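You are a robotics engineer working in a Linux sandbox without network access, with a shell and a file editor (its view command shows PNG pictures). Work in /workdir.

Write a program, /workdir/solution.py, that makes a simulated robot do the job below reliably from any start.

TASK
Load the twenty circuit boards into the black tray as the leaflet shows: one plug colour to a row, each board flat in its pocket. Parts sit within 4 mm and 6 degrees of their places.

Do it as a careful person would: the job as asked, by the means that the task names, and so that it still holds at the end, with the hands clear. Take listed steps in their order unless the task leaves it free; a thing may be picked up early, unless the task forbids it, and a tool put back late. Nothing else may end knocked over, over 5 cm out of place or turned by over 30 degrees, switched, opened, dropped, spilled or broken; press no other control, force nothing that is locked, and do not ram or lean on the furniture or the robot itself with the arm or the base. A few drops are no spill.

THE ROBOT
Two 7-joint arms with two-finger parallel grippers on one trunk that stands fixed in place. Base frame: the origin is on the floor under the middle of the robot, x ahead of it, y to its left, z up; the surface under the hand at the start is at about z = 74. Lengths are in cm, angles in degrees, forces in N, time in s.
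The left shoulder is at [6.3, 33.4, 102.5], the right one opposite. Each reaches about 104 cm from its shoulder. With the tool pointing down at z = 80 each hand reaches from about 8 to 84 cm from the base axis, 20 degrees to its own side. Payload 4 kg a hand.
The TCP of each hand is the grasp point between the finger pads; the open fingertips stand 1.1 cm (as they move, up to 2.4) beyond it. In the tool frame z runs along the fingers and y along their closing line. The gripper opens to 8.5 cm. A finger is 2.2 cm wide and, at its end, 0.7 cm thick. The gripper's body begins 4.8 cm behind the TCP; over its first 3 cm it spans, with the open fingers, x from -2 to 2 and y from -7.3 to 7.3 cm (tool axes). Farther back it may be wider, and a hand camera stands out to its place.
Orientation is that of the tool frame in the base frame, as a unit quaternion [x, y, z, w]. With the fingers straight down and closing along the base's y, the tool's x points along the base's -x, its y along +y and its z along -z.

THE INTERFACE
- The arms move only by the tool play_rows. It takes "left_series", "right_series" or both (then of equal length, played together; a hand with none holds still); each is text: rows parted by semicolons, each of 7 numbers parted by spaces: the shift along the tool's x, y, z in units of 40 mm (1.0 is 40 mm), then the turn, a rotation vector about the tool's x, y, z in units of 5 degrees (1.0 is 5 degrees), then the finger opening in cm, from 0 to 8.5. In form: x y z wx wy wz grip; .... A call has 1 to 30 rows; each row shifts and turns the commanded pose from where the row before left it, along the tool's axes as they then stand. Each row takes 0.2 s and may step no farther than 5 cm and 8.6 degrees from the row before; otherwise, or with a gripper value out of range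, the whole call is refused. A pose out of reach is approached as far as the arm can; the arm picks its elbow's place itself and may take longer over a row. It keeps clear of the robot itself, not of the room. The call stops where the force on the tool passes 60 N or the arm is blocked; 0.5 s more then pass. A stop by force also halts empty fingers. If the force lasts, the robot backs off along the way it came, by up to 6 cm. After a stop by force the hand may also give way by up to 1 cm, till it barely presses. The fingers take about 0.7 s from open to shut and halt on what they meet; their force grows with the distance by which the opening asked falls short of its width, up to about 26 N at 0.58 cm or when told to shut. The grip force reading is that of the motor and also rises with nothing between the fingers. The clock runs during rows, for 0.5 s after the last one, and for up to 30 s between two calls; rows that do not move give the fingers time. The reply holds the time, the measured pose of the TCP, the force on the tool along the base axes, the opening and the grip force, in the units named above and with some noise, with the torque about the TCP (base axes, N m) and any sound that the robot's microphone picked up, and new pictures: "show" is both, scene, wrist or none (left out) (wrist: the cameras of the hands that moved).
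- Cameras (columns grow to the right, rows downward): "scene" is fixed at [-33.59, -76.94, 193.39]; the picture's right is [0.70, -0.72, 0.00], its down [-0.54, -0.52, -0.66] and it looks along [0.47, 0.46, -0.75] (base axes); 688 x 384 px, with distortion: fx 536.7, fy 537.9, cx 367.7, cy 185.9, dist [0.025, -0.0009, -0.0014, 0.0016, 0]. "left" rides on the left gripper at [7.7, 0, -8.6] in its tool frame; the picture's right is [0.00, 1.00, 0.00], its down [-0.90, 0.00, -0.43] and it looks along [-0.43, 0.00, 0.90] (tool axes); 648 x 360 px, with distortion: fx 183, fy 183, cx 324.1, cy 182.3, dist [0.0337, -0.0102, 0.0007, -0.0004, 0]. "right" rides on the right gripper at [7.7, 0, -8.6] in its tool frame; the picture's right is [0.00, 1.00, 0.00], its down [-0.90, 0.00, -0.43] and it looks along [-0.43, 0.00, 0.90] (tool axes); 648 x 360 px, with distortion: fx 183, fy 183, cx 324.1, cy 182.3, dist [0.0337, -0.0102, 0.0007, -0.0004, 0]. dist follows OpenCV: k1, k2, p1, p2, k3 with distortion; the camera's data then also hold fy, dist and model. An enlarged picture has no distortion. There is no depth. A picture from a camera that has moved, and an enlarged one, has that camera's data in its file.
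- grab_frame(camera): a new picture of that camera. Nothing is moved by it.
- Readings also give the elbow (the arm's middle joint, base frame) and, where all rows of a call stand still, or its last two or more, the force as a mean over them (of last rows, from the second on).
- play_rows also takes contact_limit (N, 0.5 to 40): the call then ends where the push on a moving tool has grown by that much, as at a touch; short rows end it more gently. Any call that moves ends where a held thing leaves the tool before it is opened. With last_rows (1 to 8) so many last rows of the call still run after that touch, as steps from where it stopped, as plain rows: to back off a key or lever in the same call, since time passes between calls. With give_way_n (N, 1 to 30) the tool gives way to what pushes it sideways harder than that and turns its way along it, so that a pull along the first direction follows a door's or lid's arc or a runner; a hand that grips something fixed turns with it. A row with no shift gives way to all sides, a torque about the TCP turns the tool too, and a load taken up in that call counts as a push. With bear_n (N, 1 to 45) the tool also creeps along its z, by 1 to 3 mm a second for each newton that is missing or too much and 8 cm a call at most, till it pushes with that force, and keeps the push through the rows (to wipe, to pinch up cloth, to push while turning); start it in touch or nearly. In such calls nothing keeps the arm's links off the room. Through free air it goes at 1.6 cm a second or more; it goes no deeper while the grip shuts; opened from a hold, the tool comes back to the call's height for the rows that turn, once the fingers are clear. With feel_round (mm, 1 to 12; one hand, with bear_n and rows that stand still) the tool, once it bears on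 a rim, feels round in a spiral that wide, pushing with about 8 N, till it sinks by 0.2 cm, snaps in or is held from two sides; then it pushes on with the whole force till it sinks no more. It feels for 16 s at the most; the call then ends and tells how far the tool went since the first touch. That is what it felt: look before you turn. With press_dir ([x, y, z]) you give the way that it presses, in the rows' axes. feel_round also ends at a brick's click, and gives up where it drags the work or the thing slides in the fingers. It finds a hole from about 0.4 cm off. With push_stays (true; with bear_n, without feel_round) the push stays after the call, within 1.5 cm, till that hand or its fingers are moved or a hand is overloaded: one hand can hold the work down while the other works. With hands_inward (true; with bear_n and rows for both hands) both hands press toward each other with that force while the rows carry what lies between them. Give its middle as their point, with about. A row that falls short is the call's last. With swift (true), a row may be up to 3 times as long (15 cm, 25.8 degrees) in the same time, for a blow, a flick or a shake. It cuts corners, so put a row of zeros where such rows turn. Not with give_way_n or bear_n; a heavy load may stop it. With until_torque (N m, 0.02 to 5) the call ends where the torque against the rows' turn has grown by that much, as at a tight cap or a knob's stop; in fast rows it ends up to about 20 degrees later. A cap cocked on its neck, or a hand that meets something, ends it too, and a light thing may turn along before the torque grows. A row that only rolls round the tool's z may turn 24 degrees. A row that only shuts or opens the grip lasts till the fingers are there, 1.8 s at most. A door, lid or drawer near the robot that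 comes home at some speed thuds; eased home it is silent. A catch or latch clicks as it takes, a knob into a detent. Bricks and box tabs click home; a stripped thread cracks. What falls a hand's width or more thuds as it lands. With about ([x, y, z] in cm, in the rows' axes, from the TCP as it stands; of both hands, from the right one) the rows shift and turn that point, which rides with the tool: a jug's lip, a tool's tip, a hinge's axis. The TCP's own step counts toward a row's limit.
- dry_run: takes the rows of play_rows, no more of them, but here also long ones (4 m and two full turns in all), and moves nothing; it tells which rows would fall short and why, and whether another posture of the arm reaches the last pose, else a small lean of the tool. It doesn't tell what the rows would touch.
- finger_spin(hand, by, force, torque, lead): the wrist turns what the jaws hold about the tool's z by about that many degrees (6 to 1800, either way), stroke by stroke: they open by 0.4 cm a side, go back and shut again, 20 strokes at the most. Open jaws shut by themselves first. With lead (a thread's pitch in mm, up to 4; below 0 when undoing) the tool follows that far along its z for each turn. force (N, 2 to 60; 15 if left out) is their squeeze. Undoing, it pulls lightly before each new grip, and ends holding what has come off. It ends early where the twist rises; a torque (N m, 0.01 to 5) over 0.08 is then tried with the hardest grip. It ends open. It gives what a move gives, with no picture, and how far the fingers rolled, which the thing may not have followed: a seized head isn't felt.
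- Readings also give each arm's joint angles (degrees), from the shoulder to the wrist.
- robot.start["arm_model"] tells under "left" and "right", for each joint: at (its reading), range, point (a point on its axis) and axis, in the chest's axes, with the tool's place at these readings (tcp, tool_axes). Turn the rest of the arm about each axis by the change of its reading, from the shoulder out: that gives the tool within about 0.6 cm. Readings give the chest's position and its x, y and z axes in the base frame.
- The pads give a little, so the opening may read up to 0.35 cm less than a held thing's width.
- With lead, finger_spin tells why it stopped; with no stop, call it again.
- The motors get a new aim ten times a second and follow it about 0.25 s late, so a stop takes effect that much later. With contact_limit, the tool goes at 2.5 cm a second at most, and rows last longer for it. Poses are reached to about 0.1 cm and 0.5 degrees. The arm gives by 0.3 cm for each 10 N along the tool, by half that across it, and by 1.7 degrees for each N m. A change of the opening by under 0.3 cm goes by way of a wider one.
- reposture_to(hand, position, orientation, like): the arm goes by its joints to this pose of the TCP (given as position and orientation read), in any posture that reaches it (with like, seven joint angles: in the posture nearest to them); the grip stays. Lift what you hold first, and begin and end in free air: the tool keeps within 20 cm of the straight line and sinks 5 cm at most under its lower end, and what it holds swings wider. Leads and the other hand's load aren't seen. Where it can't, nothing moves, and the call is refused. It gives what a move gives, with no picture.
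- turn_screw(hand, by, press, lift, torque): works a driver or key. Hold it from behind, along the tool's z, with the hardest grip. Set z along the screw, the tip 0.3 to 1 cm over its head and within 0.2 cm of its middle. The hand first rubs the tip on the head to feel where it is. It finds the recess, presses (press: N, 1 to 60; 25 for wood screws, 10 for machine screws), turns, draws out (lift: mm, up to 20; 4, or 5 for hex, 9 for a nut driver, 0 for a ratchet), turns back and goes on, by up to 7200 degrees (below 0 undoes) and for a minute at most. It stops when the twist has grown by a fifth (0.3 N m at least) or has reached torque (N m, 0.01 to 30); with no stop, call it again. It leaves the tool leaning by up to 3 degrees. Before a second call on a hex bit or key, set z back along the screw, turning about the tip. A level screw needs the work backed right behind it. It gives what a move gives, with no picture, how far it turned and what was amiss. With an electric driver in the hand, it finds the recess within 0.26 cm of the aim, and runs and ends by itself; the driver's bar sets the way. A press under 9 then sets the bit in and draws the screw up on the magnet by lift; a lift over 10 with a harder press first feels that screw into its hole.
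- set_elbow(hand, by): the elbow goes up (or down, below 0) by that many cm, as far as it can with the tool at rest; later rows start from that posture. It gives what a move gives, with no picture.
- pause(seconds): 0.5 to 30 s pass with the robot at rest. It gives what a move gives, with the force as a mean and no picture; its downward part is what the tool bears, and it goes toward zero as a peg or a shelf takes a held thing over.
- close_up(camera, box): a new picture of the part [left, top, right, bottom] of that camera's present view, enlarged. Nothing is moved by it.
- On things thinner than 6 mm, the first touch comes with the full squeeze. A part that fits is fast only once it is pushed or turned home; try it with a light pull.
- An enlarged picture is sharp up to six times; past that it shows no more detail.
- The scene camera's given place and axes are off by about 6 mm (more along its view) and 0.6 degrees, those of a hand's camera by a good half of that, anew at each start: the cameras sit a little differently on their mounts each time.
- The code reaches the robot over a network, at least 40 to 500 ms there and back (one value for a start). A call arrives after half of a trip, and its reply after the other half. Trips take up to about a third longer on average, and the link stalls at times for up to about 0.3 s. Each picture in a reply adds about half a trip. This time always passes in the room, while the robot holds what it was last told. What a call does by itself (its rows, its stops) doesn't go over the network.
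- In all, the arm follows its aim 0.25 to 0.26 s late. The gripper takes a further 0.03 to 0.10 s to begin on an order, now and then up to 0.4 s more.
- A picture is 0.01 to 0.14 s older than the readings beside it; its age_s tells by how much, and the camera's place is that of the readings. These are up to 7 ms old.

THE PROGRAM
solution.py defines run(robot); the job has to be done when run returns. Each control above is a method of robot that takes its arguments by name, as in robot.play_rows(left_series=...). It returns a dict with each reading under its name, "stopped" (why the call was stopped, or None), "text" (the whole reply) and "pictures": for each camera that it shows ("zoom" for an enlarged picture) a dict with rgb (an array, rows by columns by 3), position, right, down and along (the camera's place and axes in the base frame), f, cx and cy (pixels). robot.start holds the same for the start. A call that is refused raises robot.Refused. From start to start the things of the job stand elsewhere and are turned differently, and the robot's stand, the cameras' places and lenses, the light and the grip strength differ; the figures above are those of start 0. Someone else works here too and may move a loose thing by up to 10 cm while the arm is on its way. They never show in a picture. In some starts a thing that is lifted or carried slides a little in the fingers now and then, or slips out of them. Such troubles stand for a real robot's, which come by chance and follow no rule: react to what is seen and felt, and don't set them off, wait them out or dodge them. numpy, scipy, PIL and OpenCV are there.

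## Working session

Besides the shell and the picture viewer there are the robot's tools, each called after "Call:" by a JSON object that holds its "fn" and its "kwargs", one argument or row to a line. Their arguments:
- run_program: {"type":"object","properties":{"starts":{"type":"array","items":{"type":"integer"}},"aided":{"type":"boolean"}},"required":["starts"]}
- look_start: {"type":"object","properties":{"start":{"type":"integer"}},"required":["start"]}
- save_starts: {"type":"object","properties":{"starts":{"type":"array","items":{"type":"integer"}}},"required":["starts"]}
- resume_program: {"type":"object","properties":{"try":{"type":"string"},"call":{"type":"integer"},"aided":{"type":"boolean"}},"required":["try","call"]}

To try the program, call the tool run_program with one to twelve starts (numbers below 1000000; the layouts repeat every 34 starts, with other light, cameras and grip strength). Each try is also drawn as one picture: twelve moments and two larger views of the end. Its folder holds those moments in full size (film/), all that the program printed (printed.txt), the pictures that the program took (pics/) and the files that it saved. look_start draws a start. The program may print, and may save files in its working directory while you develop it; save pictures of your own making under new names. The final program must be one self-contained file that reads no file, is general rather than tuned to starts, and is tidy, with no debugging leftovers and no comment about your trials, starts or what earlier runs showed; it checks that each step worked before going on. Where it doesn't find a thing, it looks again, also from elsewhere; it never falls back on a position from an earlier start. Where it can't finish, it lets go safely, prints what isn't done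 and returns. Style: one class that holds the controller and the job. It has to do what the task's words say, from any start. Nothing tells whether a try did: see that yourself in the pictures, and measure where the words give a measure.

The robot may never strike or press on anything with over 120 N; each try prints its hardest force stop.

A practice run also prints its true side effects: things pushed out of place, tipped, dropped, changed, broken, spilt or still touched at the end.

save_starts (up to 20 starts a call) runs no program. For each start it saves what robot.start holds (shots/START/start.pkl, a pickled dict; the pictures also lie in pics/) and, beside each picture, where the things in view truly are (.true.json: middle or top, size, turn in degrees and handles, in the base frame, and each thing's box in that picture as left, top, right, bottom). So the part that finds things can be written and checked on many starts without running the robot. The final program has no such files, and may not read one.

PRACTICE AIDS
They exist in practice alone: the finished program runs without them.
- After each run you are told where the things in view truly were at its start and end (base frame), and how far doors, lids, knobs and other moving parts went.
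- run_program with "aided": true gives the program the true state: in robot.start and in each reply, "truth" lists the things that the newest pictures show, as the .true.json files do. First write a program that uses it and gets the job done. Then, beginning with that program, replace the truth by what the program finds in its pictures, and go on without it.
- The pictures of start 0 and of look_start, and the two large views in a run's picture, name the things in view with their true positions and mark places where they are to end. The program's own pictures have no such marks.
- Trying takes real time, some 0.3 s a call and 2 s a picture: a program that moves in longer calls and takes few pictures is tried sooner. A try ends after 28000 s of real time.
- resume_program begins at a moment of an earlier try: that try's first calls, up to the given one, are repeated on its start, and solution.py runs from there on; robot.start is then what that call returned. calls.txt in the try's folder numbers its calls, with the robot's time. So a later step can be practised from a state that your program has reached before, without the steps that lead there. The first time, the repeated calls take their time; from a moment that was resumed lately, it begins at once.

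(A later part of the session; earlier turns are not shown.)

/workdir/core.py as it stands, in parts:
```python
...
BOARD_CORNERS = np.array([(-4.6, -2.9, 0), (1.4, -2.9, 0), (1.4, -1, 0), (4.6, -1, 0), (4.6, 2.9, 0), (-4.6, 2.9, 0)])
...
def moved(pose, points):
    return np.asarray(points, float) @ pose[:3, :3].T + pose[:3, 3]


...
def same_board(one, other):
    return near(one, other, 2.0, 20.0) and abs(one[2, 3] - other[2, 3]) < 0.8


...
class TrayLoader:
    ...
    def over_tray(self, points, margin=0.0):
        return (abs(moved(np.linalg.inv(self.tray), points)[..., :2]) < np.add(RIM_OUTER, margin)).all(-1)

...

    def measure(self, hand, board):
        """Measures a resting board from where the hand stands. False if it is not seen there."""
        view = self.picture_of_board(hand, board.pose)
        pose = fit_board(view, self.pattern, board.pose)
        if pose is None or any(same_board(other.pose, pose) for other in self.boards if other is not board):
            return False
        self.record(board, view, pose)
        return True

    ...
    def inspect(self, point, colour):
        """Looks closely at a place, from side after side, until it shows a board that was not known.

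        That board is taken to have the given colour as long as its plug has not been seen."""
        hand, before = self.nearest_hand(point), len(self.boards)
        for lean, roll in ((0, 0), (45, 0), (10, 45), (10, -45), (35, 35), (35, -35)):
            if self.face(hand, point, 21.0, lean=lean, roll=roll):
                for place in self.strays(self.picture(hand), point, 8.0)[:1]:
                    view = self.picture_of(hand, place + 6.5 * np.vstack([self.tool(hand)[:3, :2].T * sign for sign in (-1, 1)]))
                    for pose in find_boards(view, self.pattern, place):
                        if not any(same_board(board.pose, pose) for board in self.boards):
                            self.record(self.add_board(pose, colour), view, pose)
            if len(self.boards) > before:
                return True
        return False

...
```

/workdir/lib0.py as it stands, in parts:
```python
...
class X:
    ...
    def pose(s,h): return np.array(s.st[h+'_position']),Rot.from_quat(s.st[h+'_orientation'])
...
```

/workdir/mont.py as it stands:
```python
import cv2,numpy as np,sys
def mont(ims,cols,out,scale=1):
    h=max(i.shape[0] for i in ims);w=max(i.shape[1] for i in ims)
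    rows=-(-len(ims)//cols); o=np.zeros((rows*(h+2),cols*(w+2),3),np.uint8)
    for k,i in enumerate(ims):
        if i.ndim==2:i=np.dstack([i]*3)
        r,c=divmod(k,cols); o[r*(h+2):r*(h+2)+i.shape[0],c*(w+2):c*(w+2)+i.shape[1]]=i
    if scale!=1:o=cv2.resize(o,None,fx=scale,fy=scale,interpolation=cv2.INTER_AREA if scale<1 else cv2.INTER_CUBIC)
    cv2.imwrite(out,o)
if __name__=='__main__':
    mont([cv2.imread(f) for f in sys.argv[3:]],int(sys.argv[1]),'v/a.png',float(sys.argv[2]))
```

```bash
cd /workdir && cat dev.py build.py odd.py sv.py exp1.py t9.py t11.py; ls runs
```

```text
# ======================================================================= development wrapper
import pickle, time, traceback, functools
np.set_printoptions(precision=2, suppress=True, linewidth=200)
LIMIT = __LIMIT__

def show(v):
    if isinstance(v, np.ndarray) and v.shape == (4, 4):
        if v[2, 2] < -0.2:
            return "T(%.2f %.2f %.2f y%.1f t%.1f)" % (*v[:3, 3], yaw_of(v @ DOWN), arccos(-v[2, 2]))
        return "P(%.2f %.2f %.2f y%.1f t%.1f)" % (*v[:3, 3], yaw_of(v), arccos(v[2, 2]))
    if isinstance(v, np.ndarray):
        return str(v) if v.size < 9 else "arr%s" % (v.shape,)
    if isinstance(v, SimpleNamespace):
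        if hasattr(v, "rgb"):
            return "view%d" % v.n
        if hasattr(v, "colour"):
            return "<%s %s pk=%s>" % (v.colour, show(v.pose), v.pocket)
        if hasattr(v, "target"):
            return "leg<c%.1f %s %s g%d(side%d lean%d var%d) -> %s pk=%s>" % (v.cost, show(v.board), v.hand, v.grip, v.grip % 92 // 23, (v.grip % 23 - 11) * 5, v.grip // 92, show(v.target), v.to_pocket)
        return "ns cinf"
    if isinstance(v, (list, tuple)):
        return "[" + ",".join(map(show, v)) + "]" if len(v) < 5 else "list%d" % len(v)
    if isinstance(v, (float, np.floating)):
        return "%.2f" % v
    return str(v)

LOG = open("log.txt", "w")
DEPTH = [0]
def log(*a):
    LOG.write("  " * DEPTH[0] + " ".join(map(str, a)) + "\n"); LOG.flush()

class Spy:
    def __init__(s, robot):
        s.r = robot; s.start = robot.start; s.Refused = robot.Refused; s.n = 0; s.t = 0.0; s.fmax = 0
    def __getattr__(s, name):
        def call(**kw):
            s.n += 1
            try:
                rep = getattr(s.r, name)(**kw)
            except s.Refused as e:
                log("#%d %s REFUSED %s" % (s.n, name, e)); raise
            if name == "dry_run":
                if "fall short" in rep["text"]: log("#%d dry_run" % s.n, rep["text"][:260].replace("\n", " "))
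            elif name not in ("close_up", "grab_frame"):
                h = kw.get("hand") or ("left" if "left_series" in kw else "right")
                s.t = rep["time_s"]
                rows = kw.get(h + "_series", "")
                log("#%d t%.1f %s %s rows%d" % (s.n, s.t, name, h, rows.count(";") + 1), np.array(rep[h + "_position"]), "F", np.array(rep[h + "_force"]), "o", rep[h + "_opening"], "g", rep[h + "_grasp_force"],
                    "q", np.round(rep[h + "_joint angles"]).astype(int), "STOP " + str(rep["stopped"]) if rep["stopped"] else "",
                    *["EXTRA %s=%s" % (k, v) for k, v in rep.items() if k not in s.start and "joints allow" not in k and "mean force" not in k and k != "truth"])
                for line in rep["text"].split("\n"):
                    if line.split(":")[0] not in rep and line.strip(): log("   TEXT", line[:300])
            return rep
        return call

def traced(f):
    @functools.wraps(f)
    def g(self, *a, **k):
        log(f.__name__, *map(show, a), *["%s=%s" % (x, show(y)) for x, y in k.items()])
        DEPTH[0] += 1
        try:
            r = f(self, *a, **k)
        finally:
            DEPTH[0] -= 1
        extra = show(a[1]) if f.__name__ == "measure" else ""
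        if f.__name__ == "measure" and r and a[1].colour and self.over_tray(a[1].pose):
            d = min((between(s, a[1].pose) for s in self.seats), key=lambda d: np.hypot(*d[:2])); extra += " seat " + str(d)
        if f.__name__ == "measure_held" and r:
            extra = show(self.tool(self.held.hand) @ np.linalg.inv(self.held.grip)) + " dgrip " + str(between(np.linalg.inv(self.g0), np.linalg.inv(self.held.grip)))
        log("=" + f.__name__, show(r), extra)
        return r
    return g

class Done(Exception): pass

_distinct = distinct
def distinct(view, fits):
    r = _distinct(view, fits); log("fits view%d" % view.n, [int(f[0]) for f in fits], *map(show, r)); return r
_shades = plug_shades
def plug_shades(view, pose):
    r = _shades(view, pose)
    if r is not None: SHADES.append((view.n, pose, r))
    return r
SHADES = []

class Dev(TrayLoader):
    views = []; count = 0
    def picture(self, hand, box=CLEAR_VIEW):
        v = super().picture(hand, box); v.n = len(self.views)
        self.views.append(dict(hand=hand, jpg=cv2.imencode(".jpg", np.uint8(v.rgb[..., ::-1]), [1, 95])[1], given=v.given, camera=v.camera, focal=v.focal, centre=v.centre, tool=self.tool(hand), call=self.robot.n))
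        return v
    def measure_held(self, *a, **k):
        self.g0 = self.held.grip
        return super().measure_held(*a, **k)
    def pick(self, leg):
        self.count += 1
        if self.count > LIMIT: raise Done()
        return super().pick(leg)
    def learn_boards(self):
        for b in self.boards: log("board", show(b), "%.2f" % b.score)
        log("tray", show(self.tray), [between(np.eye(4), m) for m in self.mounts.values()], show(self.easels))
        p = self.robot.start["pictures"]["scene"]; cam = shift(*p["position"]); cam[:3, :3] = np.c_[p["right"], p["down"], p["along"]]
        px = project(SimpleNamespace(camera=cam, focal=p["f"], centre=np.array([p["cx"], p["cy"]])), moved(self.easels[0], [(0, 21, 0), (0, -21, 0), (14, 21, 27), (14, -21, 27)]))
        try: cv2.imwrite("leaflet.png", self.robot.close_up(camera="scene", box=[int(x) for x in (*np.clip(px.min(0), 0, 9999), *np.minimum(px.max(0), p["rgb"].shape[1::-1]))])["pictures"]["zoom"]["rgb"][..., ::-1])
        except Exception as e: log(e)
        return super().learn_boards()

for _n in "travel reposture find_tray survey learn_boards measure search inspect strays plan plan_turn measure_held pick insert lay_down deliver release load_row check_tray settle feel_to recount visit".split():
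    if hasattr(Dev, _n): setattr(Dev, _n, traced(getattr(Dev, _n)))

def run(robot):
    spy = Spy(robot); job = Dev(spy); t0 = time.time(); c0 = time.process_time()
    try:
        job.run()
    except Done:
        print("limit")
    except Exception:
        print(traceback.format_exc()[-900:]); log(traceback.format_exc())
    for b in job.boards: log("end", show(b), "" if b.pocket is None else between(job.seats[b.pocket], b.pose))
    pickle.dump(dict(views=job.views, tray=job.tray, mounts=job.mounts, pattern=job.pattern, boards=job.boards, easels=job.easels, shades=SHADES), open("dev.pkl", "wb"))
    print("picks", job.count, "calls", spy.n, "pics", len(job.views), "sim %.0f real %.0f cpu %.0f" % (spy.t, time.time() - t0, time.process_time() - c0))
import sys
lim=sys.argv[1] if len(sys.argv)>1 else '200'
s=open('core.py').read()
open('solution.py','w').write(s if lim=='final' else s+open('dev.py').read().replace('__LIMIT__',lim))
import sys,re
for d in sys.argv[1:]:
    L=open(d+'/log.txt').read().split('\n');print('==',d,'boards',sum(l.strip().startswith('board <') for l in L))
    for i,l in enumerate(L):
        if re.search(r'False|STOP|REFUSED|EXTRA|TEXT|=reposture|set_elbow|^ *search|^ *inspect|^ *recount|^ *visit|cinf|Traceback|plan_turn',l) and not re.search(r'^ *(travel|=plan leg|deliver)',l): print(i+1,l.strip()[:200])
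import sys,pickle,cv2,numpy as np
from types import SimpleNamespace
from mont import mont
def load(d):
    D=pickle.load(open(d+'/dev.pkl','rb'));return D
def view(D,n):
    p=D['views'][n];rgb=np.float32(cv2.imdecode(p['jpg'],1)[...,::-1])
    return SimpleNamespace(n=n,rgb=rgb,grey=rgb.mean(2),**{k:v for k,v in p.items() if k!='jpg'})
if __name__=='__main__':
    ims=[];cols=int(sys.argv[1]);H=int(sys.argv[2])
    for a in sys.argv[3:]:
        if not a[0].isdigit(): D=load(a);continue
        r=list(map(int,a.split('-')))
        for n in range(r[0],r[-1]+1):
            im=cv2.imdecode(D['views'][n]['jpg'],1);s=min(H/im.shape[0],1.8*H/im.shape[1]);im=cv2.resize(im,None,fx=s,fy=s,interpolation=cv2.INTER_AREA)
            cv2.putText(im,str(n),(3,16),0,.55,(0,255,255),1);ims.append(im)
    mont(ims,cols,'v/a.png')

class Dev(Dev):
    def work(self):
        self.find_tray(); self.survey(); self.learn_boards()
        rng = np.random.default_rng(int(self.readings["left_position"][0] * 100))
        for hand in HANDS:
            side = SIDE[hand]
            mine = sorted([b for b in self.boards if side * (b.pose[1, 3] - self.tray[1, 3]) > 0], key=lambda b: abs(b.pose[1, 3] - self.tray[1, 3]))[:4]
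            for k, b in enumerate(mine):
                c = self.grip_costs(hand, self.height_map(without=b), b.pose, 92, APPROACH_GAP)
                if not np.isfinite(c.min()): continue
                leg = SimpleNamespace(cost=0, board=b, hand=hand, grip=c.argmin(), target=b.pose, pocket=None)
                if not (self.pick(leg) or self.pick(leg)): continue
                x = -22 + 10 * k
                P = self.tray @ shift(x, side * (21 + rng.uniform(0.3, 2.5)), RIM_HEIGHT + 1.5) @ turn(2, rng.uniform(0, 360, 12)) @ shift(-0.9, -0.3, 0)
                cost = posture(self.arms[hand], P @ self.held.grip).cost
                P = P[np.argmax(cost < 0.5)]
                self.go(hand, P @ self.held.grip)
                self.set_fingers(hand, 8.5); self.held = None
                self.face(hand, moved(self.tray, (x, side * 25, -3)), 22.0)
                self.picture(hand); print(b.colour, len(self.views) - 1)
from core import *
import core,sv,time,sys
from mont import mont
ims=[]
def draw(im,v,pose,c=(0,0,255)):
    cv2.polylines(im,[np.int32(project(v,moved(pose,BOARD_CORNERS))*8)],True,c,1,cv2.LINE_AA,3)
    cv2.polylines(im,[cv2.convexHull(np.int32(project(v,moved(pose,corners(PLUG)))*8))],True,(255,0,255),1,cv2.LINE_AA,3)
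    cv2.putText(im,'z%.1f t%.0f'%(pose[2,3],arccos(pose[2,2])),tuple(np.int32(project(v,pose[:3,3]))),0,.6,(0,0,0),2)
if __name__=='__main__':
  for d,ns in (('010_start1',(29,32,45,48)),('010_start2',(29,35,38,44,47,50)),('010_start5',(36,39,42,45,48))):
    D=sv.load('runs/'+d)
    for n in ns:
        v=sv.view(D,n);im=np.uint8(v.rgb[...,::-1]).copy();t=time.time()
        for pose in find_boards(v,D['pattern'],moved(v.camera,(0,0,22))): draw(im,v,pose)
        print(n,'%.1f'%(time.time()-t),[('%.1f'%a,p[:3,3].round(1),int(arccos(p[2,2]))) for a,p in find_backs(v)]);ims.append(im)
  mont(ims,3,'v/a.png',.8)
from core import *
import sv,pickle,time,sys
def job(d):
    s=int(d.split('start')[1])%34;D=sv.load('runs/'+d)
    J=TrayLoader(SimpleNamespace(start=pickle.load(open(f'shots/{s}/start.pkl','rb'))))
    J.tray=D['tray'];J.table=J.tray[2,3]-4.5;J.easels=D['easels'];J.seats=raised(J.tray@shift(*pocket_middles().T),-1.5)
    from truthall import truth
    for t in truth(s): J.add_board(shift(*t['centre'][:2],J.table)@turn(2,t['yaw']+90),t['name'][:-11])
    return J
ATT={'flat':np.eye(4),'back':turn(1,-167),'side':turn(0,-95),'end':turn(1,97),'leanp':turn(1,-60),'leanr':turn(1,60),'leans':turn(0,75)}
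if __name__=='__main__':
  rng=np.random.default_rng(1)
  for name in sys.argv[2:]:
    out=[];t0=time.time()
    for k in range(int(sys.argv[1])):
        J=job(['009_start0','009_start3','009_start4','009_start8','010_start2'][k%5]);side=rng.choice([-1,1]);yaw=rng.uniform(0,360)
        if name=='leanp': yaw=-90*side+rng.uniform(-25,25)
        if name=='leanr': yaw=90*side+rng.uniform(-25,25)
        if name=='leans': yaw=90+90*side+rng.uniform(-10,10)
        if name=='side': yaw=90-90*side+rng.uniform(-45,45)
        if name=='end': yaw=90*side+rng.uniform(-45,45)
        P=turn(2,yaw)@ATT[name];pts=moved(P,board_points());pts[:,2]-=(z0:=pts[:,2].min())
        gap=0 if name[:4]=='lean' else rng.choice([0,.5,1,2,3,5])
        y=(np.where((pts[:,2]>6.6)&(pts[:,2]<7.7),21,np.where(pts[:,2]<7,20.1,0))-side*pts[:,1]).max()+gap
        pose=J.tray@shift(rng.uniform(-20,15),side*y,-4.5-z0)@P
        J.boards=[b for b in J.boards if np.linalg.norm(b.pose[:2,3]-pose[:2,3])>8.5]
        b=J.add_board(pose,'white');txt='g%.1f y%d:'%(gap,wrap(yaw*side))
        for step in range(4):
            leg=J.plan(b)
            if not np.isfinite(leg.cost): txt+=' INF';break
            tilt=arccos(leg.target[2,2]);txt+=' %s%.0f'%('P' if leg.to_pocket else 't%d/'%round(tilt),leg.cost)
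            if leg.to_pocket or tilt<70: break
            b.pose=leg.target
        out.append(txt)
    print(name,'%.1fs'%((time.time()-t0)/len(out)),' | '.join(out))
003_start0
004_start0
006_start5
007_start12
007_start17
007_start4
007_start8
008_start0
009_start0
009_start3
009_start4
009_start8
010_start1
010_start2
010_start5
```

```bash
cd /workdir && export OMP_NUM_THREADS=1 && python3 build.py 200 && python3 -c "import solution" ; rm -f log.txt; time python3 t9.py
```

```text
29 0.5 []
32 1.2 []
45 0.6 [('17.8', array([ 44.4, -32.1,  76.7]), 175), ('17.8', array([ 44.4, -32.1,  76.7]), 175)]
48 1.0 []
29 0.7 [('19.0', array([26.8, 15.7, 75.8]), 167)]
35 2.5 [('18.7', array([58.3, 16.2, 75.9]), 165), ('18.8', array([58.3, 16.2, 75.9]), 165)]
38 0.4 [('18.7', array([56.5, 24.2, 75.9]), 166), ('18.4', array([58.1, 13.9, 76. ]), 164), ('18.3', array([58.1, 13.9, 76. ]), 164)]
44 0.4 []
47 0.3 [('19.0', array([ 58.6, -36.9,  75.8]), 167)]
50 0.3 [('18.3', array([ 58.6, -36.9,  75.9]), 167), ('18.6', array([ 58.6, -36.9,  75.9]), 167)]
36 0.4 [('18.6', array([64. , 27.5, 75.8]), 167)]
39 0.3 [('18.9', array([73. , 30.3, 75.9]), 167), ('18.8', array([73. , 30.3, 75.9]), 166)]
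42 0.6 [('18.0', array([ 44.4, -30.7,  76.3]), 162), ('18.0', array([ 44.4, -30.7,  76.3]), 162)]
45 0.3 []
48 0.4 []
real	0m11.029s
user	0m11.660s
sys	0m0.422s
```

View /workdir/v/a.png

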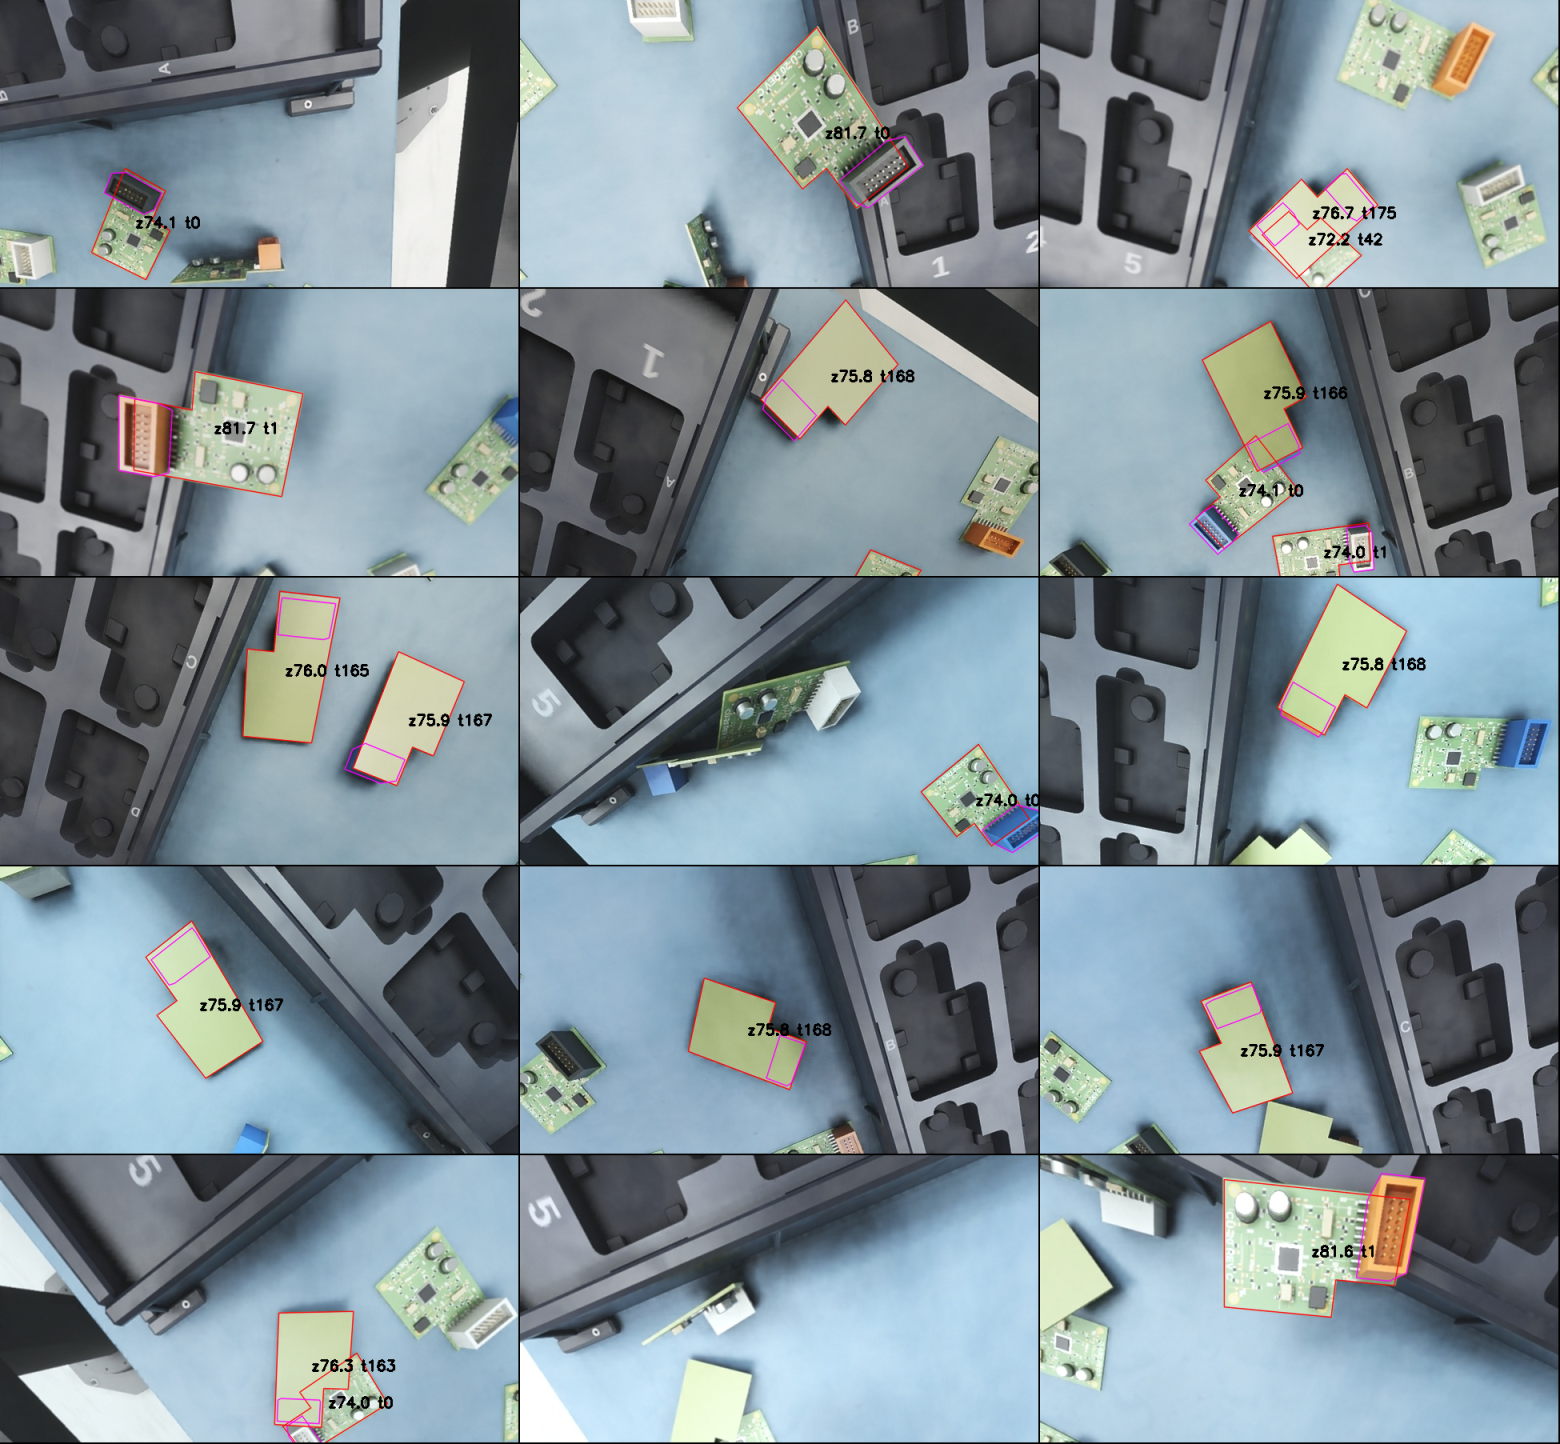

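Call:
{"fn": "run_program", "kwargs": {
  "starts": [0,3,4,8]
}}

```text
start 0: the program ran to its end; ended at 163 s after 98 calls; force stops 0; side effects: none; picture: runs/011_start0/film.png
truly, at the start (base frame, cm): white-plug board middle [61.2, -51.7, 75.1], turned -118.0 degrees; white-plug board middle [43.1, -25.7, 75.1], turned -58.0 degrees; white-plug board middle [29.7, -27.4, 75.1], turned 30.0 degrees; white-plug board middle [56.3, 32.4, 75.1], turned 106.0 degrees; white-plug board middle [47.9, -36.8, 75.1], turned 88.0 degrees; orange-plug board middle [70.2, -27.5, 75.1], turned -132.0 degrees; orange-plug board middle [26.9, 35.9, 75.1], turned -163.0 degrees; orange-plug board middle [42.6, 34.7, 75.1], turned 91.0 degrees; orange-plug board middle [30.1, 62.2, 75.1], turned -176.0 degrees; orange-plug board middle [48.0, -48.0, 75.1], turned 166.0 degrees; blue-plug board middle [42.0, 62.0, 75.2], turned -158.0 degrees; blue-plug board middle [54.6, -25.4, 75.2], turned -25.0 degrees; blue-plug board middle [61.1, 56.9, 75.2], turned -156.0 degrees; blue-plug board middle [59.4, -40.0, 75.2], turned -138.0 degrees; blue-plug board middle [32.9, -40.3, 75.2], turned 115.0 degrees; black-plug board middle [29.1, -51.8, 75.2], turned -171.0 degrees
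truly, at the end (base frame, cm): white-plug board middle [61.2, -51.7, 75.1], turned -118.0 degrees; white-plug board middle [43.1, -25.7, 75.1], turned -58.0 degrees; white-plug board middle [29.7, -27.4, 75.1], turned 30.0 degrees; white-plug board middle [56.3, 32.4, 75.1], turned 106.0 degrees; white-plug board middle [47.9, -36.8, 75.1], turned 88.0 degrees; orange-plug board middle [70.2, -27.5, 75.1], turned -132.0 degrees; orange-plug board middle [26.9, 35.9, 75.1], turned -163.0 degrees; orange-plug board middle [42.6, 34.7, 75.1], turned 91.0 degrees; orange-plug board middle [30.1, 62.2, 75.1], turned -176.0 degrees; orange-plug board middle [48.0, -48.0, 75.1], turned 166.0 degrees; blue-plug board middle [42.0, 62.0, 75.2], turned -158.0 degrees; blue-plug board middle [54.6, -25.4, 75.2], turned -25.0 degrees; blue-plug board middle [61.1, 56.9, 75.2], turned -156.0 degrees; blue-plug board middle [59.4, -40.0, 75.2], turned -138.0 degrees; blue-plug board middle [32.9, -40.3, 75.2], turned 115.0 degrees; black-plug board middle [29.1, -51.8, 75.2], turned -171.0 degrees
                                   ~~~~~~~~~~~~~~~^^^^^^^^^^^^^
  File "solution.py", line 1069, in find_again
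    if self.measure(hand, board):
       ~~~~~~~~~~~~^^^^^^^^^^^^^
  File "solution.py", line 1463, in g
    if f.__name__ == "measure" and r and a[1].colour and self.over_tray(a[1].pose):
                                                         ~~~~~~~~~~~~~~^^^^^^^^^^^
  File "solution.py", line 937, in over_tray
    return (abs(moved(np.linalg.inv(self.tray), points)[..., :2]) < np.add(RIM_OUTER, margin)).all(-1)
                ~~~~~^^^^^^^^^^^^^^^^^^^^^^^^^^^^^^^^^^
  File "solution.py", line 101, in moved
    return np.asarray(points, float) @ pose[:3, :3].T + pose[:3, 3]
           ~~~~~~~~~~~~~~~~~~~~~~~~~~^~~~~~~~~~~~~~~~
ValueError: matmul: Input operand 1 has a mismatch in its core dimension 0, with gufunc signature (n?,k),(k,m?)->(n?,m?) (size 3 is different from 4)

picks 1 calls 98 pics 28 sim 162 real 192 cpu 12

start 3: the program ran to its end; ended at 142 s after 98 calls; force stops 0; side effects: none; picture: runs/011_start3/film.png
truly, at the start (base frame, cm): white-plug board middle [64.0, -45.7, 75.1], turned 178.0 degrees; white-plug board middle [49.9, -20.8, 75.1], turned -158.0 degrees; white-plug board middle [39.0, -20.4, 75.1], turned -31.0 degrees; white-plug board middle [73.0, 38.5, 75.1], turned 102.0 degrees; white-plug board middle [54.0, -39.5, 75.1], turned 80.0 degrees; orange-plug board middle [74.4, -45.7, 75.1], turned 26.0 degrees; orange-plug board middle [40.6, 38.1, 75.1], turned 152.0 degrees; orange-plug board middle [54.9, 37.2, 75.1], turned 87.0 degrees; orange-plug board middle [39.9, 62.4, 75.1], turned 139.0 degrees; orange-plug board middle [51.6, -50.8, 75.1], turned -170.0 degrees; blue-plug board middle [52.3, 69.7, 75.2], turned 78.0 degrees; blue-plug board middle [73.5, -19.8, 75.2], turned 55.0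 degrees; blue-plug board middle [78.7, 67.2, 75.2], turned -42.0 degrees; blue-plug board middle [68.3, -32.7, 75.2], turned -110.0 degrees; blue-plug board middle [38.8, -35.2, 75.2], turned -62.0 degrees; black-plug board middle [40.2, -47.4, 75.2], turned -114.0 degrees
truly, at the end (base frame, cm): white-plug board middle [64.0, -45.7, 75.1], turned 178.0 degrees; white-plug board middle [49.9, -20.8, 75.1], turned -158.0 degrees; white-plug board middle [39.0, -20.4, 75.1], turned -31.0 degrees; white-plug board middle [73.0, 38.5, 75.1], turned 102.0 degrees; white-plug board middle [54.0, -39.5, 75.1], turned 80.0 degrees; orange-plug board middle [74.4, -45.7, 75.1], turned 26.0 degrees; orange-plug board middle [40.6, 38.1, 75.1], turned 152.0 degrees; orange-plug board middle [54.9, 37.2, 75.1], turned 87.0 degrees; orange-plug board middle [39.9, 62.4, 75.1], turned 139.0 degrees; orange-plug board middle [51.6, -50.8, 75.1], turned -170.0 degrees; blue-plug board middle [52.3, 69.7, 75.2], turned 78.0 degrees; blue-plug board middle [73.5, -19.8, 75.2], turned 55.0 degrees; blue-plug board middle [78.7, 67.2, 75.2], turned -42.0 degrees; blue-plug board middle [68.3, -32.7, 75.2], turned -110.0 degrees; blue-plug board middle [38.8, -35.2, 75.2], turned -62.0 degrees; black-plug board middle [40.2, -47.4, 75.2], turned -114.0 degrees
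                                   ~~~~~~~~~~~~~~~^^^^^^^^^^^^^
  File "solution.py", line 1069, in find_again
    if self.measure(hand, board):
       ~~~~~~~~~~~~^^^^^^^^^^^^^
  File "solution.py", line 1463, in g
    if f.__name__ == "measure" and r and a[1].colour and self.over_tray(a[1].pose):
                                                         ~~~~~~~~~~~~~~^^^^^^^^^^^
  File "solution.py", line 937, in over_tray
    return (abs(moved(np.linalg.inv(self.tray), points)[..., :2]) < np.add(RIM_OUTER, margin)).all(-1)
                ~~~~~^^^^^^^^^^^^^^^^^^^^^^^^^^^^^^^^^^
  File "solution.py", line 101, in moved
    return np.asarray(points, float) @ pose[:3, :3].T + pose[:3, 3]
           ~~~~~~~~~~~~~~~~~~~~~~~~~~^~~~~~~~~~~~~~~~
ValueError: matmul: Input operand 1 has a mismatch in its core dimension 0, with gufunc signature (n?,k),(k,m?)->(n?,m?) (size 3 is different from 4)

picks 1 calls 98 pics 28 sim 142 real 179 cpu 13

start 4: the program ran to its end; ended at 178 s after 100 calls; force stops 0; side effects: none; picture: runs/011_start4/film.png
truly, at the start (base frame, cm): white-plug board middle [76.1, -54.4, 75.1], turned 85.0 degrees; white-plug board middle [67.0, -29.8, 75.1], turned 17.0 degrees; white-plug board middle [48.3, -31.4, 75.1], turned -138.0 degrees; white-plug board middle [96.1, 28.8, 75.1], turned 21.0 degrees; white-plug board middle [50.7, -57.6, 75.1], turned 94.0 degrees; orange-plug board middle [80.6, -30.2, 75.1], turned 21.0 degrees; orange-plug board middle [50.7, 32.0, 75.1], turned 94.0 degrees; orange-plug board middle [79.7, 27.2, 75.1], turned 82.0 degrees; orange-plug board middle [38.0, 56.1, 75.1], turned -64.0 degrees; orange-plug board middle [39.1, -57.9, 75.1], turned 4.0 degrees; blue-plug board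 middle [52.5, 55.0, 75.2], turned 7.0 degrees; blue-plug board middle [79.1, -43.5, 75.2], turned -148.0 degrees; blue-plug board middle [64.7, 28.3, 75.2], turned 78.0 degrees; blue-plug board middle [66.9, -42.0, 75.2], turned 171.0 degrees; blue-plug board middle [53.9, -45.0, 75.2], turned 86.0 degrees; black-plug board middle [63.7, -63.0, 75.2], turned 92.0 degrees
truly, at the end (base frame, cm): white-plug board middle [76.1, -54.4, 75.1], turned 85.0 degrees; white-plug board middle [67.0, -29.8, 75.1], turned 17.0 degrees; white-plug board middle [48.3, -31.4, 75.1], turned -138.0 degrees; white-plug board middle [96.1, 28.8, 75.1], turned 21.0 degrees; white-plug board middle [50.7, -57.6, 75.1], turned 94.0 degrees; orange-plug board middle [80.6, -30.2, 75.1], turned 21.0 degrees; orange-plug board middle [50.7, 32.0, 75.1], turned 94.0 degrees; orange-plug board middle [79.7, 27.2, 75.1], turned 82.0 degrees; orange-plug board middle [38.0, 56.1, 75.1], turned -64.0 degrees; orange-plug board middle [39.1, -57.9, 75.1], turned 4.0 degrees; blue-plug board middle [52.5, 55.0, 75.2], turned 7.0 degrees; blue-plug board middle [79.1, -43.5, 75.2], turned -148.0 degrees; blue-plug board middle [64.7, 28.3, 75.2], turned 78.0 degrees; blue-plug board middle [66.9, -42.0, 75.2], turned 171.0 degrees; blue-plug board middle [53.9, -45.0, 75.2], turned 86.0 degrees; black-plug board middle [63.7, -63.0, 75.2], turned 92.0 degrees
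                                   ~~~~~~~~~~~~~~~^^^^^^^^^^^^^
  File "solution.py", line 1069, in find_again
    if self.measure(hand, board):
       ~~~~~~~~~~~~^^^^^^^^^^^^^
  File "solution.py", line 1463, in g
    if f.__name__ == "measure" and r and a[1].colour and self.over_tray(a[1].pose):
                                                         ~~~~~~~~~~~~~~^^^^^^^^^^^
  File "solution.py", line 937, in over_tray
    return (abs(moved(np.linalg.inv(self.tray), points)[..., :2]) < np.add(RIM_OUTER, margin)).all(-1)
                ~~~~~^^^^^^^^^^^^^^^^^^^^^^^^^^^^^^^^^^
  File "solution.py", line 101, in moved
    return np.asarray(points, float) @ pose[:3, :3].T + pose[:3, 3]
           ~~~~~~~~~~~~~~~~~~~~~~~~~~^~~~~~~~~~~~~~~~
ValueError: matmul: Input operand 1 has a mismatch in its core dimension 0, with gufunc signature (n?,k),(k,m?)->(n?,m?) (size 3 is different from 4)

picks 1 calls 100 pics 28 sim 177 real 203 cpu 13

start 8: the program ran to its end; ended at 144 s after 102 calls; force stops 0; side effects: none; picture: runs/011_start8/film.png
truly, at the start (base frame, cm): white-plug board middle [68.1, -42.1, 75.1], turned 137.0 degrees; white-plug board middle [40.4, -16.2, 75.1], turned -18.0 degrees; white-plug board middle [29.4, -15.4, 75.1], turned -102.0 degrees; white-plug board middle [66.1, 45.8, 75.1], turned -63.0 degrees; white-plug board middle [52.1, -14.9, 75.1], turned -29.0 degrees; orange-plug board middle [72.7, -21.2, 75.1], turned -79.0 degrees; orange-plug board middle [33.8, 43.2, 75.1], turned -104.0 degrees; orange-plug board middle [50.1, 44.4, 75.1], turned -151.0 degrees; orange-plug board middle [30.3, 73.8, 75.1], turned 24.0 degrees; orange-plug board middle [41.8, -41.9, 75.1], turned 129.0 degrees;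 blue-plug board middle [43.7, 73.3, 75.2], turned -98.0 degrees; blue-plug board middle [62.2, -14.3, 75.2], turned 175.0 degrees; blue-plug board middle [68.3, 72.7, 75.2], turned 65.0 degrees; blue-plug board middle [59.6, -29.9, 75.2], turned -31.0 degrees; blue-plug board middle [43.9, -29.4, 75.2], turned -142.0 degrees; black-plug board middle [29.2, -41.3, 75.2], turned -145.0 degrees
truly, at the end (base frame, cm): white-plug board middle [68.1, -42.1, 75.1], turned 137.0 degrees; white-plug board middle [40.4, -16.2, 75.1], turned -18.0 degrees; white-plug board middle [29.4, -15.4, 75.1], turned -102.0 degrees; white-plug board middle [66.1, 45.8, 75.1], turned -63.0 degrees; white-plug board middle [52.1, -14.9, 75.1], turned -29.0 degrees; orange-plug board middle [72.7, -21.2, 75.1], turned -79.0 degrees; orange-plug board middle [33.8, 43.2, 75.1], turned -104.0 degrees; orange-plug board middle [50.1, 44.4, 75.1], turned -151.0 degrees; orange-plug board middle [30.3, 73.8, 75.1], turned 24.0 degrees; orange-plug board middle [41.8, -41.9, 75.1], turned 129.0 degrees; blue-plug board middle [43.7, 73.3, 75.2], turned -98.0 degrees; blue-plug board middle [62.2, -14.3, 75.2], turned 175.0 degrees; blue-plug board middle [68.3, 72.7, 75.2], turned 65.0 degrees; blue-plug board middle [59.6, -29.9, 75.2], turned -31.0 degrees; blue-plug board middle [43.9, -29.4, 75.2], turned -142.0 degrees; black-plug board middle [29.2, -41.3, 75.2], turned -145.0 degrees
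                                   ~~~~~~~~~~~~~~~^^^^^^^^^^^^^
  File "solution.py", line 1069, in find_again
    if self.measure(hand, board):
       ~~~~~~~~~~~~^^^^^^^^^^^^^
  File "solution.py", line 1463, in g
    if f.__name__ == "measure" and r and a[1].colour and self.over_tray(a[1].pose):
                                                         ~~~~~~~~~~~~~~^^^^^^^^^^^
  File "solution.py", line 937, in over_tray
    return (abs(moved(np.linalg.inv(self.tray), points)[..., :2]) < np.add(RIM_OUTER, margin)).all(-1)
                ~~~~~^^^^^^^^^^^^^^^^^^^^^^^^^^^^^^^^^^
  File "solution.py", line 101, in moved
    return np.asarray(points, float) @ pose[:3, :3].T + pose[:3, 3]
           ~~~~~~~~~~~~~~~~~~~~~~~~~~^~~~~~~~~~~~~~~~
ValueError: matmul: Input operand 1 has a mismatch in its core dimension 0, with gufunc signature (n?,k),(k,m?)->(n?,m?) (size 3 is different from 4)

picks 1 calls 102 pics 29 sim 143 real 181 cpu 13
```

```bash
cd /workdir && export OMP_NUM_THREADS=1 && python3 - <<'E'
s=open('dev.py').read()
s=s.replace("self.over_tray(a[1].pose)","self.over_tray(a[1].pose[:3, 3])").replace("[-900:]","[-500:]")
open('dev.py','w').write(s)
s=open('core.py').read()
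s=s.replace('''        if pose is None or any(same_board(other.pose, pose) for other in self.boards if other is not board):
            return False
''','''        if pose is None or not self.could_be(board, pose):
            return False
''')
s=s.replace('''                        if not any(same_board(board.pose, pose) for board in self.boards):
''','''                        if self.could_be(None, pose):
''')
s=s.replace('''    def measure(self, hand, board):
''','''    def could_be(self, board, pose):
        """Whether a measured pose is above the table and not that of another known board."""
        return (moved(pose, BOARD_CORNERS)[:, 2].min() > self.table - 0.7
                and not any(same_board(other.pose, pose) for other in self.boards if other is not board))

    def measure(self, hand, board):
''')
open('core.py','w').write(s)
E
python3 build.py 200
```

```text
(no output)
```

Call:
{"fn": "run_program", "kwargs": {
  "starts": [0,3]
}}

```text
start 0: the program ran to its end; ended at 1071 s after 665 calls; force stops 0; side effects: none; picture: runs/012_start0/film.png
truly, at the start (base frame, cm): white-plug board middle [61.2, -51.7, 75.1], turned -118.0 degrees; white-plug board middle [43.1, -25.7, 75.1], turned -58.0 degrees; white-plug board middle [29.7, -27.4, 75.1], turned 30.0 degrees; white-plug board middle [56.3, 32.4, 75.1], turned 106.0 degrees; white-plug board middle [47.9, -36.8, 75.1], turned 88.0 degrees; orange-plug board middle [70.2, -27.5, 75.1], turned -132.0 degrees; orange-plug board middle [26.9, 35.9, 75.1], turned -163.0 degrees; orange-plug board middle [42.6, 34.7, 75.1], turned 91.0 degrees; orange-plug board middle [30.1, 62.2, 75.1], turned -176.0 degrees; orange-plug board middle [48.0, -48.0, 75.1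], turned 166.0 degrees; blue-plug board middle [42.0, 62.0, 75.2], turned -158.0 degrees; blue-plug board middle [54.6, -25.4, 75.2], turned -25.0 degrees; blue-plug board middle [61.1, 56.9, 75.2], turned -156.0 degrees; blue-plug board middle [59.4, -40.0, 75.2], turned -138.0 degrees; blue-plug board middle [32.9, -40.3, 75.2], turned 115.0 degrees; black-plug board middle [29.1, -51.8, 75.2], turned -171.0 degrees
truly, at the end (base frame, cm): white-plug board middle [72.0, -2.3, 78.2], turned -90.0 degrees; white-plug board middle [72.0, 4.9, 78.2], turned -90.0 degrees; white-plug board middle [72.0, 19.8, 78.2], turned -90.0 degrees; white-plug board middle [72.1, 12.3, 78.2], turned -89.0 degrees; white-plug board middle [71.9, -9.8, 78.2], turned -90.0 degrees; orange-plug board middle [60.8, -2.3, 78.2], turned -90.0 degrees; orange-plug board middle [60.8, 19.8, 78.2], turned -89.0 degrees; orange-plug board middle [60.9, 5.0, 78.2], turned -90.0 degrees; orange-plug board middle [60.9, 12.3, 78.2], turned -90.0 degrees; orange-plug board middle [60.7, -9.8, 78.2], turned -90.0 degrees; blue-plug board middle [49.5, 19.7, 78.3], turned -90.0 degrees; blue-plug board middle [49.6, -2.4, 78.3], turned -90.0 degrees; blue-plug board middle [49.7, 12.4, 78.3], turned -90.0 degrees; blue-plug board middle [49.7, 5.1, 78.3], turned -90.0 degrees; blue-plug board middle [49.5, -9.7, 78.3], turned -90.0 degrees; black-plug board middle [38.3, -9.8, 78.3], turned -90.0 degrees
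All twenty boards sit in their pockets.
picks 22 calls 665 pics 172 sim 1071 real 869 cpu 41

start 3: the program ran to its end; ended at 869 s after 606 calls; force stops 0; side effects: none; picture: runs/012_start3/film.png
truly, at the start (base frame, cm): white-plug board middle [64.0, -45.7, 75.1], turned 178.0 degrees; white-plug board middle [49.9, -20.8, 75.1], turned -158.0 degrees; white-plug board middle [39.0, -20.4, 75.1], turned -31.0 degrees; white-plug board middle [73.0, 38.5, 75.1], turned 102.0 degrees; white-plug board middle [54.0, -39.5, 75.1], turned 80.0 degrees; orange-plug board middle [74.4, -45.7, 75.1], turned 26.0 degrees; orange-plug board middle [40.6, 38.1, 75.1], turned 152.0 degrees; orange-plug board middle [54.9, 37.2, 75.1], turned 87.0 degrees; orange-plug board middle [39.9, 62.4, 75.1], turned 139.0 degrees; orange-plug board middle [51.6, -50.8, 75.1], turned -170.0 degrees; blue-plug board middle [52.3, 69.7, 75.2], turned 78.0 degrees; blue-plug board middle [73.5, -19.8, 75.2], turned 55.0 degrees; blue-plug board middle [78.7, 67.2, 75.2], turned -42.0 degrees; blue-plug board middle [68.3, -32.7, 75.2], turned -110.0 degrees; blue-plug board middle [38.8, -35.2, 75.2], turned -62.0 degrees; black-plug board middle [40.2, -47.4, 75.2], turned -114.0 degrees
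truly, at the end (base frame, cm): white-plug board middle [82.0, 2.8, 78.2], turned -89.0 degrees; white-plug board middle [81.9, 10.1, 78.2], turned -90.0 degrees; white-plug board middle [82.0, 17.3, 78.2], turned -90.0 degrees; white-plug board middle [82.0, 24.8, 78.2], turned -90.0 degrees; white-plug board middle [82.2, -4.8, 78.2], turned -90.0 degrees; orange-plug board middle [70.9, 2.7, 78.2], turned -90.0 degrees; orange-plug board middle [70.6, 17.3, 78.2], turned -90.0 degrees; orange-plug board middle [70.8, 10.0, 78.2], turned -90.0 degrees; orange-plug board middle [70.7, 24.8, 78.2], turned -90.0 degrees; orange-plug board middle [70.9, -4.7, 78.2], turned -90.0 degrees; blue-plug board middle [59.6, 24.7, 78.3], turned -90.0 degrees; blue-plug board middle [59.7, 10.0, 78.3], turned -90.0 degrees; blue-plug board middle [59.5, 17.4, 78.3], turned -90.0 degrees; blue-plug board middle [59.7, 2.6, 78.3], turned -90.0 degrees; blue-plug board middle [59.7, -4.8, 78.3], turned -91.0 degrees; black-plug board middle [48.6, -4.8, 78.3], turned -90.0 degrees
All twenty boards sit in their pockets.
picks 23 calls 606 pics 158 sim 869 real 777 cpu 38
```

```bash
cd /workdir && python3 odd.py runs/012_start0 runs/012_start3; ls runs/012_start0
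```

```text
== runs/012_start0 boards 19
151 #106 t176.8 play_rows left rows26 [ 36.66 -16.05  86.83] F [2.8 1.8 0. ] o 2.34 g 0.0 q [ 50  55 -25  57  23  82  11] STOP stopped in row 10 (left hand): the held thing left the tool; the commanded po
152 =travel False
155 search [[ 38.04 -19.    83.13]
170 inspect [ 30.26 -27.78  75.16] white
729 =measure_held False
738 =pick False
948 recount blue
949 search list19 blue
1038 inspect [ 58.79 -38.66  75.14] blue
== runs/012_start3 boards 20
153 =pick False
156 pick leg<c4.1 <white P(73.01 38.50 74.04 y-168.0 t0.0) pk=None> left g80(side3 lean0 var0) -> P(46.77 49.62 74.04 y-59.9 t0.0) pk=False>
1060 #483 t710.4 play_rows left rows23 [43.5  39.05 86.54] F [ 0.1 -0.5 -0.1] o 2.3 g 0.1 q [-18  28 -13 109   9  49   4] STOP stopped in row 20 (left hand): the held thing left the tool; the commanded pos
1061 =travel False
1064 search arr(3, 3) black
1070 inspect [45.96 44.68 75.25] black
calls.txt
dev.pkl
film
film.png
leaflet.png
log.txt
pics
printed.txt
solution.py
```

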